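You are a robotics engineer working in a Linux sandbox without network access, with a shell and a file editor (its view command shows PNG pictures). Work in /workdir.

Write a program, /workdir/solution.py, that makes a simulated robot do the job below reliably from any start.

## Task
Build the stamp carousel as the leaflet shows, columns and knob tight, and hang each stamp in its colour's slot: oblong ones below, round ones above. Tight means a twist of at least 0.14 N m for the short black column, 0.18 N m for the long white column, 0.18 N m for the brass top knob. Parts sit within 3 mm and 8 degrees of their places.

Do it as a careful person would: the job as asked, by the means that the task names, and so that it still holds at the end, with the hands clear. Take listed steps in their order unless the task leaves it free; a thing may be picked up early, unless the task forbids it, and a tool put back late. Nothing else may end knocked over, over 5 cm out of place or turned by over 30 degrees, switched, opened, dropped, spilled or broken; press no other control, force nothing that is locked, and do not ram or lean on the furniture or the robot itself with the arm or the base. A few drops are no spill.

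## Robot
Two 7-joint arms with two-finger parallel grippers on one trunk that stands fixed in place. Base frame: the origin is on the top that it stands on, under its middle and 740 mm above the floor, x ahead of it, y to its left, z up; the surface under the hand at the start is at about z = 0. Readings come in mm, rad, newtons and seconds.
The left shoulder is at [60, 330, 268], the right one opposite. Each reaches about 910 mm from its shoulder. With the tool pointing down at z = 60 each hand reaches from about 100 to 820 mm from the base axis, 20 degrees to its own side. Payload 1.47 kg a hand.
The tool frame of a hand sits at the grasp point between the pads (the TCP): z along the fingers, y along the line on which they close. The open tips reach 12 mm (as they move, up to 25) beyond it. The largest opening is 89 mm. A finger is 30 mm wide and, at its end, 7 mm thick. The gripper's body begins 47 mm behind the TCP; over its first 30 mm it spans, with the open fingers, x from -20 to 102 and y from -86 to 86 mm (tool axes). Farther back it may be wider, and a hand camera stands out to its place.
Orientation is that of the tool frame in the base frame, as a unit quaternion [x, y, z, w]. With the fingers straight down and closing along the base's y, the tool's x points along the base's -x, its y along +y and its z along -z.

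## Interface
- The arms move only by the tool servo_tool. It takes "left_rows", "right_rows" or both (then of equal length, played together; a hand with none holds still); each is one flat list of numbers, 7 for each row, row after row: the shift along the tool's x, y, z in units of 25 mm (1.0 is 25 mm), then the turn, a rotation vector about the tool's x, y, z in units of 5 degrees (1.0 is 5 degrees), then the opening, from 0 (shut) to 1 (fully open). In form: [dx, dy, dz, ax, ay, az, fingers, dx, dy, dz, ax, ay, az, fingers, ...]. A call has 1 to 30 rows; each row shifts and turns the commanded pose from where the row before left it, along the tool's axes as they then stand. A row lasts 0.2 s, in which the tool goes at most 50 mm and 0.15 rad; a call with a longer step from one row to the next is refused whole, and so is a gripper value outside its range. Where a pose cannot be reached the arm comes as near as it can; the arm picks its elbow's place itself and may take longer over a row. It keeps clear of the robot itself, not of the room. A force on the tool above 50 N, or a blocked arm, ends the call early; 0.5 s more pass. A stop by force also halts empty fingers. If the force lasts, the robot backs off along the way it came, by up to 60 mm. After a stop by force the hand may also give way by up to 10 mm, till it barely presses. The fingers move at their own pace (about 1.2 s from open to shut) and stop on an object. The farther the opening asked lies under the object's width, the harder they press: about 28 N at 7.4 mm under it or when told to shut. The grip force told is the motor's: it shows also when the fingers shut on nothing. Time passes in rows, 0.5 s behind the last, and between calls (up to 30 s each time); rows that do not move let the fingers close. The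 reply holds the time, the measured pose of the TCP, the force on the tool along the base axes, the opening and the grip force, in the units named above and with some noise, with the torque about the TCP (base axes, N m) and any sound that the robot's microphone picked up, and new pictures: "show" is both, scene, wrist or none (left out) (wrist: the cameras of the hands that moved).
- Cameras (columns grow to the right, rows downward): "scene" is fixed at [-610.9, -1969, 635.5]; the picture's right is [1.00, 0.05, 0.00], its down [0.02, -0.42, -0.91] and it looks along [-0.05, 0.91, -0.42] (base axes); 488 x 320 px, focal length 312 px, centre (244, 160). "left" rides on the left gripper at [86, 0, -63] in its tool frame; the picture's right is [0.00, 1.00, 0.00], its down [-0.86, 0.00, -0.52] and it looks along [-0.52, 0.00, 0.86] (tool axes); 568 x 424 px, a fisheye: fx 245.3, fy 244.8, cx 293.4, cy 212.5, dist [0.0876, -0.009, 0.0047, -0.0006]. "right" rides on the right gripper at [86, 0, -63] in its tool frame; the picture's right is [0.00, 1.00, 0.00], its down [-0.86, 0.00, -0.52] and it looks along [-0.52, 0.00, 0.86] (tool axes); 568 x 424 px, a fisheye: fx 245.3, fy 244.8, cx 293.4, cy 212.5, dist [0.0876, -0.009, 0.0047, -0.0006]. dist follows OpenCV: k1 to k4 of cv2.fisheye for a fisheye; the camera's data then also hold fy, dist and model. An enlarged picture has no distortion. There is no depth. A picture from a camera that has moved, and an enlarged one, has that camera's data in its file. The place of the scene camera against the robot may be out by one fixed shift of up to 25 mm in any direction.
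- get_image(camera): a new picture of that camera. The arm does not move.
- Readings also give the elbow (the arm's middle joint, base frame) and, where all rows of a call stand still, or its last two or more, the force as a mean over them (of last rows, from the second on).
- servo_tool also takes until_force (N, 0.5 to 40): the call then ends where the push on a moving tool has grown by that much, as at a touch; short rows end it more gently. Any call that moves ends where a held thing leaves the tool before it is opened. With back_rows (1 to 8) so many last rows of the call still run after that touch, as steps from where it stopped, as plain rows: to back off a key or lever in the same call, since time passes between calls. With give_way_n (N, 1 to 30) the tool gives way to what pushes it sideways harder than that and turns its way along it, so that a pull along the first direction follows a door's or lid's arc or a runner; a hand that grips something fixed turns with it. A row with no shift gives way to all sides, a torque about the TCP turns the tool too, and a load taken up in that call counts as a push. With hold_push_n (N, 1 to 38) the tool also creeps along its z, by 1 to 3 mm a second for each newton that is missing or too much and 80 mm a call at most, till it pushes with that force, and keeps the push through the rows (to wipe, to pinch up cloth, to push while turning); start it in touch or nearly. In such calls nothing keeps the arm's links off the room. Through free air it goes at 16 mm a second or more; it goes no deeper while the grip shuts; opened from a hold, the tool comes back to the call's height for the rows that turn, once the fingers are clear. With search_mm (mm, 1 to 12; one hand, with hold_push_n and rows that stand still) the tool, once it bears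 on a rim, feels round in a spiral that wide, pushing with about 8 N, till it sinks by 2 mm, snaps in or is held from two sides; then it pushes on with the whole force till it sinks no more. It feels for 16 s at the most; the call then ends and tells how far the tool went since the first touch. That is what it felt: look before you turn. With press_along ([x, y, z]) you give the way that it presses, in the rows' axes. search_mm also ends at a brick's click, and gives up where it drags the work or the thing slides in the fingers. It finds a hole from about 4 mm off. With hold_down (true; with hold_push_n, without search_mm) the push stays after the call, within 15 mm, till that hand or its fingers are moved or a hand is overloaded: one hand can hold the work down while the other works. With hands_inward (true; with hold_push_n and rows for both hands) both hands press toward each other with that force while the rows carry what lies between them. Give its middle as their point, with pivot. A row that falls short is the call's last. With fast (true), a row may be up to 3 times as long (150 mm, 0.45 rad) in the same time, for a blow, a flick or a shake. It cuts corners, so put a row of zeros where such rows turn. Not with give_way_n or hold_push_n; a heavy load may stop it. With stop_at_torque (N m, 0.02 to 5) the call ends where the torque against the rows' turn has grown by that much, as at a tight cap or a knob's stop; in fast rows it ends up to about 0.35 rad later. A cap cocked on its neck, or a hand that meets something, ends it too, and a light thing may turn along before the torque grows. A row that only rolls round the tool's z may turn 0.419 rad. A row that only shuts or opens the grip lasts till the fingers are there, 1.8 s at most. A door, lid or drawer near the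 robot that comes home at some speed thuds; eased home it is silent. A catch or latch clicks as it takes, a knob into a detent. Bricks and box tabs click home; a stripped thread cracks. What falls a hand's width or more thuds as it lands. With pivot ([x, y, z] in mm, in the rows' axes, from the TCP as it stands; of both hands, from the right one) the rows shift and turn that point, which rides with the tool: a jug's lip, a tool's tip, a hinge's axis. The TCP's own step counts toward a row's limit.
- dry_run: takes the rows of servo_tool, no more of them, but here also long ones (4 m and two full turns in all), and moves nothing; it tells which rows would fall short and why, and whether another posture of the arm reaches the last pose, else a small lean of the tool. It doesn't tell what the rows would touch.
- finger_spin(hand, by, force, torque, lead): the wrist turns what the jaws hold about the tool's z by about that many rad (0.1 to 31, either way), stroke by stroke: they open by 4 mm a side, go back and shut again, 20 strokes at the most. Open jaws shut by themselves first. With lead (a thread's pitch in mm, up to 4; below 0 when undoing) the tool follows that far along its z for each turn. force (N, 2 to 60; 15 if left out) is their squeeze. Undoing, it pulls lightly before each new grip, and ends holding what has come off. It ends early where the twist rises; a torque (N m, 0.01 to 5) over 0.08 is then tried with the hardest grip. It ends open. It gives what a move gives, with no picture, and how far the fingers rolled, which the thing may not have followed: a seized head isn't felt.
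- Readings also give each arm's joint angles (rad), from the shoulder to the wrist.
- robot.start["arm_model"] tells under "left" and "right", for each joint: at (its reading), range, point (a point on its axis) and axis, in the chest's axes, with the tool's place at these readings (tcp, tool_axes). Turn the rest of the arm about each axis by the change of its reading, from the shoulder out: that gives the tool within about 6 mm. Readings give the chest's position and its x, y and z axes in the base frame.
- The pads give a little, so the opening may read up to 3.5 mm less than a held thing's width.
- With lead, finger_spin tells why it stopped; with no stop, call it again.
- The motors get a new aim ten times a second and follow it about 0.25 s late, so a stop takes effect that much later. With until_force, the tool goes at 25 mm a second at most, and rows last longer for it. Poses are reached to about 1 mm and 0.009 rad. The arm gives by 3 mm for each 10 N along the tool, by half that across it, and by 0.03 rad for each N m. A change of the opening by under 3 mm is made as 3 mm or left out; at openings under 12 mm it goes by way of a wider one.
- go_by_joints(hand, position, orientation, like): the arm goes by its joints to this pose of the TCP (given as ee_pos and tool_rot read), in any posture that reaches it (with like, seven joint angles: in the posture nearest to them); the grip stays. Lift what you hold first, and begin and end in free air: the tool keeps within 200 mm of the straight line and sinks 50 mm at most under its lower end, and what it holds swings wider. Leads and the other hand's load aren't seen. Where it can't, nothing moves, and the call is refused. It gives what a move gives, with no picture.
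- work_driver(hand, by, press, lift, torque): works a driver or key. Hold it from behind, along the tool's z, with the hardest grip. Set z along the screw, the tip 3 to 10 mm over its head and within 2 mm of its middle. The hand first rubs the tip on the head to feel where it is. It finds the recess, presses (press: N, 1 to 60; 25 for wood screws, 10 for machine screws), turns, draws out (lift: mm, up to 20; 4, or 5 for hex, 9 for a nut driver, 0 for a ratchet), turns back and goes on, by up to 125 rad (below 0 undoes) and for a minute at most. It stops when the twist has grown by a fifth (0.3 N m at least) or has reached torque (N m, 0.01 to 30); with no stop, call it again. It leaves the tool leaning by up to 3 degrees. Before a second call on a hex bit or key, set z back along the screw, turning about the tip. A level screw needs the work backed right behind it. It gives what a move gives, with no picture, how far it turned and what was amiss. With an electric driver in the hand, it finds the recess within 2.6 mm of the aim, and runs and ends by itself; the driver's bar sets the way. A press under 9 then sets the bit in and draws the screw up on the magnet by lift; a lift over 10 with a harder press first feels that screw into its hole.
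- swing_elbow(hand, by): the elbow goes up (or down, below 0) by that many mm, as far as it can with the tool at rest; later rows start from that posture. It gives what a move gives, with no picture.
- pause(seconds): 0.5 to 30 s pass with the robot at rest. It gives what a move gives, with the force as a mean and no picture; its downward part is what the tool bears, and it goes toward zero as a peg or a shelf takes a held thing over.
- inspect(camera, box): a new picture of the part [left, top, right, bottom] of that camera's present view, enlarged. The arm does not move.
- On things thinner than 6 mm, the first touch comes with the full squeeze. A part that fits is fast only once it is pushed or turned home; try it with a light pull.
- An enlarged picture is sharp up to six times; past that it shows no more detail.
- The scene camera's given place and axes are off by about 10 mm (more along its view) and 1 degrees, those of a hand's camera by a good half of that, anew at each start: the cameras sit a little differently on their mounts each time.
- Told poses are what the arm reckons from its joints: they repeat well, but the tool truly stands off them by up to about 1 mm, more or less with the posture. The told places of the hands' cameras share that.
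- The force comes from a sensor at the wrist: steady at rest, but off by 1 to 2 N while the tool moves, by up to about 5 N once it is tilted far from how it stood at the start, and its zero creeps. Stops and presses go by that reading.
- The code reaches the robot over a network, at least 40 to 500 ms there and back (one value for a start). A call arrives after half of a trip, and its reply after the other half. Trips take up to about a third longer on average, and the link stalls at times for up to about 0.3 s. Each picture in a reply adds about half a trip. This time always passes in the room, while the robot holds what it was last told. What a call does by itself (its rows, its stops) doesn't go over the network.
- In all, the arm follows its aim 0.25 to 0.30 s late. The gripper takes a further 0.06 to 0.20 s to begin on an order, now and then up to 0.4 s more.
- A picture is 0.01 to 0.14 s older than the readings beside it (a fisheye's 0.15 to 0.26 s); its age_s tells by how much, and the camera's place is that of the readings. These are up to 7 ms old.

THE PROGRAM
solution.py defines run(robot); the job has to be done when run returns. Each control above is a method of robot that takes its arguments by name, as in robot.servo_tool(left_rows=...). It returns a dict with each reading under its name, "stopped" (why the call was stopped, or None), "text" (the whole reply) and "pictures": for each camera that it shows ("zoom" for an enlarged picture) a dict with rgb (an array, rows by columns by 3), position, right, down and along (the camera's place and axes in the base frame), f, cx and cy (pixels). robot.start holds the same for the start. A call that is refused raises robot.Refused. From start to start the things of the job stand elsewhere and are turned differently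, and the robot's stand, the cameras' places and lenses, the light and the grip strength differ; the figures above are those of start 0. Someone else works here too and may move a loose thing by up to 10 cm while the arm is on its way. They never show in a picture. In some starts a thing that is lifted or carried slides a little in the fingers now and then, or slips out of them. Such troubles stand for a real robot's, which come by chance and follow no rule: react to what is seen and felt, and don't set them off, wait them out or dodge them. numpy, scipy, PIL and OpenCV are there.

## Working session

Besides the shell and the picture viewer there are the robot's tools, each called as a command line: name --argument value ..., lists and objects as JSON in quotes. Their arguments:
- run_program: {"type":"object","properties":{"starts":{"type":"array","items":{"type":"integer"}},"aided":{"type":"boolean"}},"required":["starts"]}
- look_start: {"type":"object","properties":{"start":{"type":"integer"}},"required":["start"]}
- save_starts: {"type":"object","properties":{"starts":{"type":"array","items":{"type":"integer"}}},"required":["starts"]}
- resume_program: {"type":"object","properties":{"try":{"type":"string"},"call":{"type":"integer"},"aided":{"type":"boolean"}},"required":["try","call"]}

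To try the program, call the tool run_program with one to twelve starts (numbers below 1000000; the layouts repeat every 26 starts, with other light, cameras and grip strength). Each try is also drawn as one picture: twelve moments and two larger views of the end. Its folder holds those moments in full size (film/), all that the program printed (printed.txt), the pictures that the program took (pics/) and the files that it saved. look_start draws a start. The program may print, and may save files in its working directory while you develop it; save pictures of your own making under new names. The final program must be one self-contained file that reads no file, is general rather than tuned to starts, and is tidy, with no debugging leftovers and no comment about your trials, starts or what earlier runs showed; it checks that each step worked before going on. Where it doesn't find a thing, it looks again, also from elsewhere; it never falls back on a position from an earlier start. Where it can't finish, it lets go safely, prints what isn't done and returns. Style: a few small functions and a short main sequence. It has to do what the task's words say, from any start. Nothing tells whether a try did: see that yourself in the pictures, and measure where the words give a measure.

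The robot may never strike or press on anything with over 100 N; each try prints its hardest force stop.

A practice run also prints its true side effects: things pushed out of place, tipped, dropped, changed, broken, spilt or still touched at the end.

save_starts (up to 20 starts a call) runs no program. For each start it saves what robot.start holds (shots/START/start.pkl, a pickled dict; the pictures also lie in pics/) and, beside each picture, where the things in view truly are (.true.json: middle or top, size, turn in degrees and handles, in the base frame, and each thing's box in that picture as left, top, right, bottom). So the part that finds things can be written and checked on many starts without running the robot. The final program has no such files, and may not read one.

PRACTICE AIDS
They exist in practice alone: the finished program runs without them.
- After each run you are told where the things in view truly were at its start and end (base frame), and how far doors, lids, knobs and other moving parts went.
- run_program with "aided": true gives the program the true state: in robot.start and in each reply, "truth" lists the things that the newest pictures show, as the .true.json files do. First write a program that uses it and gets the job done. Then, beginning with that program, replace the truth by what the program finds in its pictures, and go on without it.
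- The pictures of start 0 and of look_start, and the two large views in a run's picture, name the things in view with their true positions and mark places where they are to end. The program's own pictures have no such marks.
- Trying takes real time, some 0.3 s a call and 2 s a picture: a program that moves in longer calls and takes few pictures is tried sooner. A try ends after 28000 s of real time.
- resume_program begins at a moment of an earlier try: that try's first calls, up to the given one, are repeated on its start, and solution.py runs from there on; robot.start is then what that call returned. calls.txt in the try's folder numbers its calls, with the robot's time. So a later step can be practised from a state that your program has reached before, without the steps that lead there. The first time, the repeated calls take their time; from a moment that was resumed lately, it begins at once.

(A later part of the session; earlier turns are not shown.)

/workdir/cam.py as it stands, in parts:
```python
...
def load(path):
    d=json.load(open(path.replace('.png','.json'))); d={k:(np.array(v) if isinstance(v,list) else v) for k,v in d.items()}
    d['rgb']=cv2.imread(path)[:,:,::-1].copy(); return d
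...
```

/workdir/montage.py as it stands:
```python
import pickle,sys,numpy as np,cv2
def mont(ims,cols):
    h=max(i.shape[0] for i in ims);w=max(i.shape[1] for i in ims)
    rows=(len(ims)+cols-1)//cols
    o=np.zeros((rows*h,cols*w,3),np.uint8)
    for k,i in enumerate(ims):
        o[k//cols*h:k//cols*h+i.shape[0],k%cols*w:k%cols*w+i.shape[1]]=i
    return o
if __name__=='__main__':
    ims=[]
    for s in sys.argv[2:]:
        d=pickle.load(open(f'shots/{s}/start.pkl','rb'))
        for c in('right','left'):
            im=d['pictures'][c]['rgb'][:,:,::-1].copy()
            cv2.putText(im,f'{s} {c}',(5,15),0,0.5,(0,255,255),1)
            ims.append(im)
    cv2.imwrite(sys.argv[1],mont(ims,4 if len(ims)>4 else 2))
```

View /workdir/start0/pics/000_right.png

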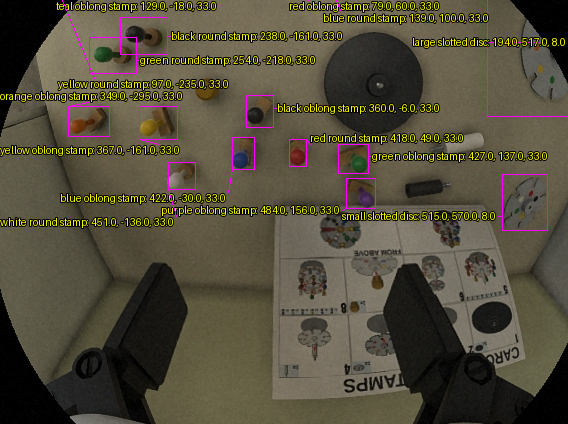

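View /workdir/shots/1/pics/000_right.png

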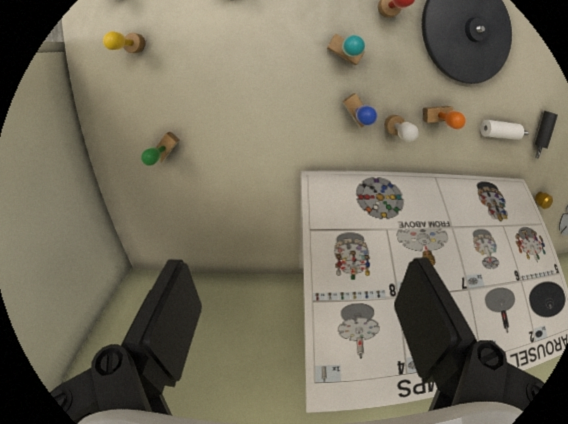

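```bash
cd /workdir && for r in 009 010 011 012; do echo == $r; cut -c1-330 runs/${r}_start1/log.txt | grep -v "pic[0-9]" | tail -22; done
```

```text
== 009
1 48.6 servo_tool R {n: 2,d: [0.2,-1.5,45.4],o: 0} p[316.1,111.7,105.2] F[-0.1,0.0,-0.3] T[0.0,-0.02,0.0] w26.1 g27.6
4 50.9 servo_tool R {until_force: 4,n: 18,d: [-0.0,0.0,35.0],o: 0} p[316.1,111.5,95.1] F[0.0,0.1,0.4] T[-0.02,0.0,0.01] w26.1 g28.1 stopped in row 8 (right hand): the force on the tool changed by as much as was asked; the commanded pose now lies on the row's line, as far along as the tool got
7 52.1 pause  {seconds: 0.5} p[330.1,379.8,380.1] F[0.0,-0.2,-0.2] T[0.03,-0.02,0.0] w49.5 g0.1 p[316.1,111.5,95.1] F[-0.1,0.1,0.0] T[-0.01,-0.03,0.01] w26.1 g27.6
8 65.3 servo_tool R {hold_push_n: 10,search_mm: 4,n: 3,d: [0.0,0.0,0.0],o: 0} p[319.1,112.6,90.7] F[-0.8,1.2,0.0] T[0.02,-0.04,0.01] w25.5 g28.2 the right tool went since the first touch: [2.8, 0.7, -4.6] stopped in row 3 (right hand): it sank and bears again, or is held from two sides; the commanded pose is now the measured one
11 86.5 finger_spin R {by: 6.3,force: 15,torque: 0.1,lead: 1.25} p[319.0,112.5,89.5] F[-0.2,0.0,0.0] T[-0.01,-0.04,0.01] w38.7 g0.0 j[1.38,0.36,-0.36,2.03,0.18,0.8,3.01] fingers rolled: 6.301 strokes: 3
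14 151.2 finger_spin R {by: 20,force: 15,torque: 0.1,lead: 1.25} p[319.0,111.8,87.0] F[0.0,0.1,0.1] T[-0.02,0.0,0.01] w38.7 g0.0 j[1.68,0.42,-0.68,2.04,0.37,0.81,3.07] fingers rolled: 15.882 strokes: 6
# real time 74
== 010
1 176.7 finger_spin R {by: 12,force: 15,torque: 0.07,lead: 1.25} p[318.6,112.3,86.9] F[0.1,-0.1,0.1] T[0.01,0.02,0.01] w38.7 g0.0 j[1.28,0.34,-0.26,2.06,0.14,0.76,1.66] fingers rolled: 2.321 strokes: 3 stopped: the twist at the wrist rose to the torque asked for
4 189.8 finger_spin R {by: 3,force: 15,torque: 0.25,lead: 1.25} p[318.4,112.2,86.8] F[-0.2,0.3,-0.2] T[-0.05,-0.03,0.01] w38.7 g0.1 j[1.31,0.34,-0.29,2.06,0.16,0.76,1.96] fingers rolled: 0.175 strokes: 2 stopped: the twist at the wrist rose to the torque asked for
7 191.4 servo_tool R {n: 1,d: [0.0,0.0,0.0],o: 0} p[318.7,112.3,86.8] F[1.0,1.0,0.0] T[-0.04,-0.03,0.01] w26.1 g28.1
8 192.4 servo_tool R {n: 2,d: [0.0,0.0,0.0],o: 0,w: [0.0,0.0,-6.0]} p[318.7,112.3,86.9] F[0.1,0.5,0.3] T[-0.03,0.0,-0.21] w26.1 g27.9
9 193.7 servo_tool R {n: 3,d: [0.0,0.0,0.0],o: 0,w: [0.0,0.0,2.0]} p[318.7,112.3,86.9] F[0.2,0.3,0.2] T[-0.05,-0.01,0.24] w26.1 g26.9
10 194.9 servo_tool R {n: 3,d: [0.0,0.0,0.0],o: 0,w: [0.0,0.0,2.0]} p[318.7,112.3,86.8] F[0.1,0.1,0.1] T[-0.02,-0.02,0.25] w26.1 g28.0
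11 196.1 servo_tool R {n: 3,d: [0.0,0.0,0.0],o: 0,w: [0.0,0.0,2.0]} p[318.7,112.3,86.8] F[0.3,0.2,0.1] T[-0.04,-0.02,0.25] w26.1 g28.2
12 197.3 servo_tool R {n: 3,d: [0.0,0.0,0.0],o: 0,w: [0.0,0.0,2.0]} p[318.7,112.3,86.8] F[0.6,0.0,0.0] T[-0.02,0.02,0.25] w26.1 g28.1
13 198.5 servo_tool R {n: 3,d: [0.0,0.0,0.0],o: 0,w: [0.0,0.0,2.0]} p[318.5,112.6,86.6] F[0.3,0.5,0.0] T[0.0,-0.01,0.29] w26.1 g27.5
14 199.8 servo_tool R {n: 3,d: [0.0,0.0,0.0],o: 0,w: [0.0,0.0,2.0]} p[318.5,112.6,86.6] F[0.5,0.2,0.4] T[-0.03,0.03,0.34] w25.5 g28.2
15 201.0 servo_tool R {n: 3,d: [0.0,0.0,0.0],o: 0,w: [0.0,0.0,2.0]} p[318.5,112.9,86.6] F[0.1,0.7,0.1] T[0.04,-0.12,0.31] w25.5 g28.1
16 202.2 servo_tool R {n: 3,d: [0.0,0.0,0.0],o: 0,w: [0.0,0.0,2.0]} p[318.5,113.0,86.6] F[0.4,0.4,0.1] T[0.01,0.01,0.42] w25.5 g27.5
# real time 37
== 011
87 294.3 servo_tool R {n: 3,d: [0.0,0.0,0.0],o: 0,w: [0.0,0.0,2.0]} p[319.2,112.4,86.7] F[3.0,-0.5,-0.1] T[0.01,-0.19,0.36] w25.5 g27.8
88 295.5 servo_tool R {n: 3,d: [0.0,0.0,0.0],o: 0,w: [0.0,0.0,2.0]} p[319.2,112.4,86.7] F[3.3,-0.7,-0.3] T[0.02,-0.18,0.43] w25.5 g27.7
89 296.7 servo_tool R {n: 3,d: [0.0,0.0,0.0],o: 0,w: [0.0,0.0,2.0]} p[319.3,112.4,86.7] F[2.7,-0.9,-0.1] T[0.04,-0.17,0.46] w26.1 g27.9
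90 297.9 servo_tool R {n: 3,d: [0.0,0.0,0.0],o: 0,w: [0.0,0.0,2.0]} p[319.2,112.2,86.7] F[2.6,-0.8,-0.1] T[-0.02,-0.15,0.35] w26.1 g27.9
91 299.1 servo_tool R {n: 3,d: [0.0,0.0,0.0],o: 0,w: [0.0,0.0,2.0]} p[318.9,111.9,86.7] F[1.0,-3.6,1.4] T[-0.19,-0.2,0.33] w26.1 g28.3
92 300.4 servo_tool R {n: 3,d: [0.0,0.0,0.0],o: 0,w: [0.0,0.0,2.0]} p[318.9,111.9,86.6] F[1.7,-3.1,1.0] T[0.0,0.0,0.28] w26.1 g27.9
93 301.6 servo_tool R {n: 3,d: [0.0,0.0,0.0],o: 0,w: [0.0,0.0,2.0]} p[318.8,111.9,86.6] F[1.4,-3.0,1.1] T[-0.16,-0.04,0.21] w26.1 g27.7
94 302.8 servo_tool R {n: 3,d: [0.0,0.0,0.0],o: 0,w: [0.0,0.0,2.0]} p[319.1,112.2,86.6] F[1.0,-3.3,0.9] T[-0.04,-0.15,0.27] w25.5 g28.1
95 304.0 servo_tool R {n: 3,d: [0.0,0.0,0.0],o: 0,w: [0.0,0.0,2.0]} p[319.1,112.2,86.6] F[1.1,-3.4,0.6] T[-0.05,-0.1,0.33] w25.5 g27.8
96 305.3 servo_tool R {n: 3,d: [0.0,0.0,0.0],o: 0,w: [0.0,0.0,2.0]} p[318.9,112.1,86.6] F[2.6,-2.6,-0.3] T[-0.01,-0.07,0.36] w25.5 g28.1
97 306.5 servo_tool R {n: 3,d: [0.0,0.0,0.0],o: 0,w: [0.0,0.0,2.0]} p[319.1,112.1,86.6] F[1.2,-1.3,-0.3] T[0.0,-0.11,0.46] w26.1 g28.1
98 307.7 servo_tool R {n: 3,d: [0.0,0.0,0.0],o: 0,w: [0.0,0.0,2.0]} p[318.8,111.9,86.6] F[0.1,-3.0,0.6] T[0.03,0.0,0.23] w26.1 g27.6
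99 308.9 servo_tool R {n: 3,d: [0.0,0.0,0.0],o: 0,w: [0.0,0.0,2.0]} p[318.5,111.8,86.6] F[-0.5,-4.1,1.0] T[-0.05,-0.02,0.31] w26.1 g28.0
100 310.1 servo_tool R {n: 3,d: [0.0,0.0,0.0],o: 0,w: [0.0,0.0,2.0]} p[318.2,111.7,86.6] F[0.0,-3.8,0.1] T[-0.03,0.02,0.27] w26.1 g28.2
101 311.4 servo_tool R {n: 3,d: [0.0,0.0,0.0],o: 0,w: [0.0,0.0,2.0]} p[318.1,111.7,86.6] F[0.2,-3.9,0.1] T[-0.12,-0.03,0.23] w26.1 g28.0
102 312.6 servo_tool R {n: 3,d: [0.0,0.0,0.0],o: 0,w: [0.0,0.0,2.0]} p[318.3,111.9,86.6] F[0.8,-3.4,-0.4] T[-0.08,-0.01,0.29] w25.5 g27.9
103 313.8 servo_tool R {n: 3,d: [0.0,0.0,0.0],o: 0,w: [0.0,0.0,2.0]} p[318.3,111.9,86.6] F[0.5,-3.5,-0.2] T[-0.07,-0.03,0.25] w25.5 g27.6
104 315.0 servo_tool R {n: 3,d: [0.0,0.0,0.0],o: 0,w: [0.0,0.0,2.0]} p[318.3,111.9,86.6] F[0.6,-3.5,-0.4] T[-0.08,-0.01,0.21] w25.5 g27.5
105 316.3 servo_tool R {n: 3,d: [0.0,0.0,0.0],o: 0,w: [0.0,0.0,2.0]} p[318.3,111.9,86.6] F[0.4,-3.3,-0.3] T[-0.09,-0.03,0.15] w25.5 g27.9
106 317.5 servo_tool R {n: 3,d: [0.0,0.0,0.0],o: 0,w: [0.0,0.0,2.0]} p[318.3,111.9,86.6] F[0.4,-3.3,-0.2] T[-0.09,-0.03,0.09] w25.5 g27.6
107 318.7 servo_tool R {n: 3,d: [0.0,0.0,0.0],o: 0,w: [0.0,0.0,2.0]} p[318.3,111.9,86.6] F[0.3,-3.3,-0.4] T[-0.1,-0.03,0.07] w25.5 g27.4
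# real time 113
== 012
1 191.4 servo_tool R {n: 4,d: [-1.6,-0.0,-100.0],o: 39} p[318.2,112.8,187.3] F[-0.1,0.2,0.1] T[-0.04,-0.02,0.0] w38.7 g0.1
2 194.4 go_by_joints R {position: [330.0,-300.0,380.0]} p[329.4,-300.8,379.9] F[0.1,0.0,0.2] T[-0.01,0.02,0.01] w38.7 g0.1 dq0.01 j[0.11,-0.68,-0.0,2.19,0.0,1.62,0.11]
3 196.1 go_by_joints L {position: [295.0,473.0,130.2]} p[295.0,472.4,130.1] F[0.0,-0.1,-0.1] T[0.01,-0.01,0.0] w49.5 g0.1 dq0.02 j[-0.53,-0.55,-0.02,2.84,-0.01,0.85,-0.19]
5 197.4 servo_tool L {n: 3,d: [0.0,0.0,70.0],o: 50} p[295.0,473.0,60.2] F[-0.3,-0.2,0.5] T[0.04,-0.05,0.0] w49.5 g0.0
7 199.3 servo_tool L {until_force: 8,n: 2,d: [0.0,0.0,30.0],o: 50} p[294.8,473.2,30.5] F[-0.2,-0.1,0.0] T[0.02,-0.03,0.0] w49.5 g0.0
9 200.8 servo_tool L {n: 1,d: [0.0,0.0,0.0],o: 0} p[294.6,473.2,30.5] F[-0.5,0.4,-0.1] T[0.08,0.02,-0.02] w31.2 g27.7
11 202.6 servo_tool L {n: 5,d: [0.0,0.0,-140.0],o: 0} p[294.6,472.5,170.0] F[-0.2,0.1,-2.6] T[-0.01,-0.03,0.0] w31.2 g28.5
12 203.6 pause  {seconds: 0.5} p[294.7,472.8,170.4] F[0.0,0.1,-2.8] T[-0.01,-0.01,-0.01] w31.2 g28.0 p[329.7,-300.4,380.0] F[0.1,0.0,-0.1] T[-0.01,0.02,0.01] w38.7 g0.0
14 206.1 go_by_joints L {position: [319.5,111.5,165.2]} p[319.3,111.5,165.3] F[0.1,-0.1,-2.5] T[0.03,0.02,0.0] w31.2 g27.9 dq0.01 j[0.7,-0.36,0.0,2.59,0.0,0.92,-0.0]
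17 207.1 servo_tool L {n: 1,d: [0.0,0.0,25.0],o: 0} p[319.4,111.9,139.9] F[-0.7,0.4,-0.7] T[0.04,0.01,0.01] w30.9 g27.9
20 208.3 servo_tool L {until_force: 4,n: 12,d: [0.0,0.0,35.0],o: 0} p[319.3,112.0,139.9] F[-0.3,-0.1,-2.4] T[0.03,-0.05,0.0] w30.9 g28.2 stopped in row 3 (left hand): the force on the tool changed by as much as was asked; the commanded pose now lies on the row's line, as far along as the tool got
22 212.0 servo_tool L {hold_push_n: 10,search_mm: 4,n: 3,d: [0.0,0.0,0.0],o: 0} p[318.1,112.6,116.0] F[-0.3,-0.1,-2.4] T[0.02,-0.03,0.01] w30.9 g27.7 the left tool went since the first touch: [-1.4, 1.0, -23.7] stopped in row 3 (left hand): it sank and bears again, or is held from two sides; the commanded pose is now the measure
# real time 23
```

```bash
cd /workdir && python3 room0.py | cut -c1-140; python3 -c "
import pickle,numpy as np
r=pickle.load(open('runs/016_start1/rec.pkl','rb'))
for x in r:
    if isinstance(x,dict) and x.get('npics'): print(x.keys(), x['text']); break
s=pickle.load(open('shots/1/start.pkl','rb')); print(s['arm_model']['left']['range']); print(s['pictures']['left'].keys())
"
```

```text
0 base [316. 164.] 0.94 back (752, 0.03) left (760, 0.13) right (-452, 0.13) leaf [524. 228.] 0.27 | rel 436.0 596.0 -616.0 [208.  64.] w 12
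1 base [324. 116.] 0.9 back (748, 0.03) left (696, 0.15) right (-484, 0.15) leaf [532.  92.] 0.3 | rel 424.0 580.0 -600.0 [208. -24.] w 1180
2 base [324. 108.] 0.78 back (528, 0.03) left (708, 0.15) right (-488, 0.15) leaf [ 340. -152.] 0.09 | rel 204.0 600.0 -596.0 [  16. -260.] 
3 base [312. 116.] 0.91 back (744, 0.03) left (696, 0.15) right (-484, 0.15) leaf [532.  92.] 0.28 | rel 432.0 580.0 -600.0 [220. -24.] w 11
4 base [320. 120.] 0.72 back (528, 0.04) left (700, 0.15) right (-476, 0.14) leaf [452. 192.] 0.13 | rel 208.0 580.0 -596.0 [132.  72.] w 11
5 base [564. 312.] 0.53 back (592, 0.01) left (740, 0.15) right (-440, 0.15) leaf [380. 140.] 0.26 | rel 28.0 428.0 -752.0 [-184. -172.] w 1
6 base [324.  16.] 0.91 back (532, 0.02) left (604, 0.13) right (-580, 0.11) leaf [ 320. -800.] 0.16 | rel 208.0 588.0 -596.0 [  -4. -816.] 
7 base [320.  24.] 0.96 back (532, 0.04) left (608, 0.15) right (-576, 0.12) leaf [ 324. -800.] 0.27 | rel 212.0 584.0 -600.0 [   4. -824.] 
8 base [316.  12.] 0.97 back (752, 0.03) left (600, 0.15) right (-588, 0.15) leaf [536. -12.] 0.28 | rel 436.0 588.0 -600.0 [220. -24.] w 11
9 base [320. 108.] 0.95 back (532, 0.03) left (700, 0.15) right (-492, 0.15) leaf [360.  12.] 0.08 | rel 212.0 592.0 -600.0 [ 40. -96.] w 11
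10 base [316. 104.] 0.84 back (752, 0.03) left (700, 0.15) right (-480, 0.15) leaf [540.  88.] 0.28 | rel 436.0 596.0 -584.0 [224. -16.] w 1
11 base [284. 152.] 0.74 back (692, 0.02) left (748, 0.15) right (-420, 0.15) leaf [488. 172.] 0.22 | rel 408.0 596.0 -572.0 [204.  20.] w 1
12 base [324.  16.] 0.6 back (528, 0.03) left (608, 0.07) right (-596, 0.03) leaf [ 416. -396.] 0.11 | rel 204.0 592.0 -612.0 [  92. -412.] 
13 base [320. -84.] 0.75 back (524, 0.02) left (480, 0.11) right (-664, 0.05) leaf [ 452. -404.] 0.08 | rel 204.0 564.0 -580.0 [ 132. -320.]
14 base [320.   8.] 0.81 back (748, 0.05) left (600, 0.15) right (-592, 0.15) leaf [532.  -8.] 0.26 | rel 428.0 592.0 -600.0 [212. -16.] w 1
15 base [324.  12.] 1.0 back (528, 0.03) left (588, 0.15) right (-584, 0.12) leaf [ 332. -800.] 0.17 | rel 204.0 576.0 -596.0 [   8. -812.] 
16 base [324.   4.] 0.72 back (524, 0.03) left (436, 0.02) right (-584, 0.15) leaf [ 312. -280.] 0.08 | rel 200.0 432.0 -588.0 [ -12. -284.]
17 base [328. 108.] 0.82 back (528, 0.02) left (684, 0.12) right (-488, 0.15) leaf [408. -92.] 0.11 | rel 200.0 576.0 -596.0 [  80. -200.] w
18 base [316. 164.] 0.99 back (744, 0.02) left (756, 0.14) right (-420, 0.15) leaf [532. 144.] 0.3 | rel 428.0 592.0 -584.0 [216. -20.] w 11
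19 base [320.  72.] 0.99 back (528, 0.04) left (656, 0.15) right (-524, 0.13) leaf [392. 148.] 0.09 | rel 208.0 584.0 -596.0 [72. 76.] w 118
20 base [328. 112.] 1.0 back (748, 0.02) left (696, 0.15) right (-472, 0.06) leaf [536.  96.] 0.29 | rel 420.0 584.0 -584.0 [208. -16.] w 11
21 base [268. 156.] 0.93 back (696, 0.01) left (756, 0.15) right (-424, 0.13) leaf [488. 144.] 0.27 | rel 428.0 600.0 -580.0 [220. -12.] w 1
22 base [276.  56.] 0.63 back (700, 0.01) left (648, 0.15) right (-536, 0.11) leaf [468. 100.] 0.27 | rel 424.0 592.0 -592.0 [192.  44.] w 1
23 base [320. 112.] 0.99 back (744, 0.04) left (704, 0.15) right (-480, 0.09) leaf [532.  96.] 0.28 | rel 424.0 592.0 -592.0 [212. -16.] w 1
24 base [320. -96.] 0.64 back (744, 0.01) left (500, 0.15) right (-352, 0.02) leaf [ 528. -168.] 0.19 | rel 424.0 596.0 -256.0 [208. -72.] w
25 base [312. 116.] 0.8 back (744, 0.02) left (700, 0.06) right (-484, 0.15) leaf [516. 132.] 0.18 | rel 432.0 584.0 -600.0 [204.  16.] w 11
dict_keys(['stopped', 'text', 'taken', 'npics']) taken
[[-3.05433, 3.05433], [-2.02458, 2.05949], [-3.05433, 3.05433], [-0.05236, 3.15905], [-3.05433, 3.05433], [-1.65806, 3.10669], [-3.05433, 3.05433]]
dict_keys(['position', 'right', 'down', 'along', 'f', 'cx', 'cy', 'fy', 'dist', 'model', 'age_s', 'rgb'])
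```

```bash
cd /workdir && grep -h -B3 -A1 REFUSED runs/*/log.txt | cut -c1-420; grep -h go_by runs/014_start1/log.txt | cut -c1-200 | head -20; cat runs/016_start1/printed.txt | tail -5 | cut -c1-300
```

```text
36  get_image L  pic14
37  inspect L {box: [220,200,370,350]} pic15 3.40 times; it has an f, cx and cy of its own
38 341.3 go_by_joints L {position: [539.4,373.9,219.1]} p[538.9,374.4,219.8] F[0.0,-0.2,-1.8] T[0.03,0.0,0.0] w31.5 g28.0 dq0.01 j[-0.06,0.05,-0.04,2.01,0.01,1.09,1.47]
REFUSED go_by_joints ['left'] {'position': [330.0, 30.0, 300.0]} [0.31, -0.5, 0.0, 2.75, 1.61, 1.21, -2.23] it found no way there; nothing moved
# real time 31
5 218.1 go_by_joints L {position: [451.0,193.0,156.4]} p[451.4,193.4,156.2] F[0.2,-0.2,0.0] T[0.03,0.01,0.01] w39.6 g0.0 dq0.03 j[0.36,-0.09,-0.03,2.36,-0.0,0.87,-1.21]
15 229.0 go_by_joints L {position: [330.0,0.0,300.0]} p[330.0,-0.5,300.3] F[-1.2,1.4,-1.2] T[-0.21,-0.13,0.12] w25.5 g27.7 dq0.03 j[0.62,-0.5,0.03,2.52,0.91,0.81,1.68]
18 232.0 go_by_joints R {position: [330.2,-92.8,373.4]} p[330.2,-92.7,372.7] F[0.0,0.2,-0.4] T[0.02,0.01,0.01] w44.7 g0.0 dq0.01 j[0.3,-0.7,-0.0,2.44,0.79,1.24,0.08]
29 242.8 go_by_joints L {position: [330.0,380.0,380.0]} p[329.8,380.4,379.7] F[-0.1,-0.2,-0.1] T[0.04,-0.02,0.0] w50.4 g0.1 dq0.01 j[-0.17,-0.67,-0.01,2.18,-0.0,1.62,-0.18]
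30 244.7 go_by_joints R {position: [319.0,112.0,227.0]} p[318.5,111.9,226.5] F[0.0,0.0,-0.1] T[-0.01,0.01,0.01] w25.5 g28.2 dq0.04 j[1.01,0.14,0.04,1.87,-0.01,1.13,-0.0]
           ~~~~~~~~~~~~^^
Refused: it found no way there; nothing moved
```

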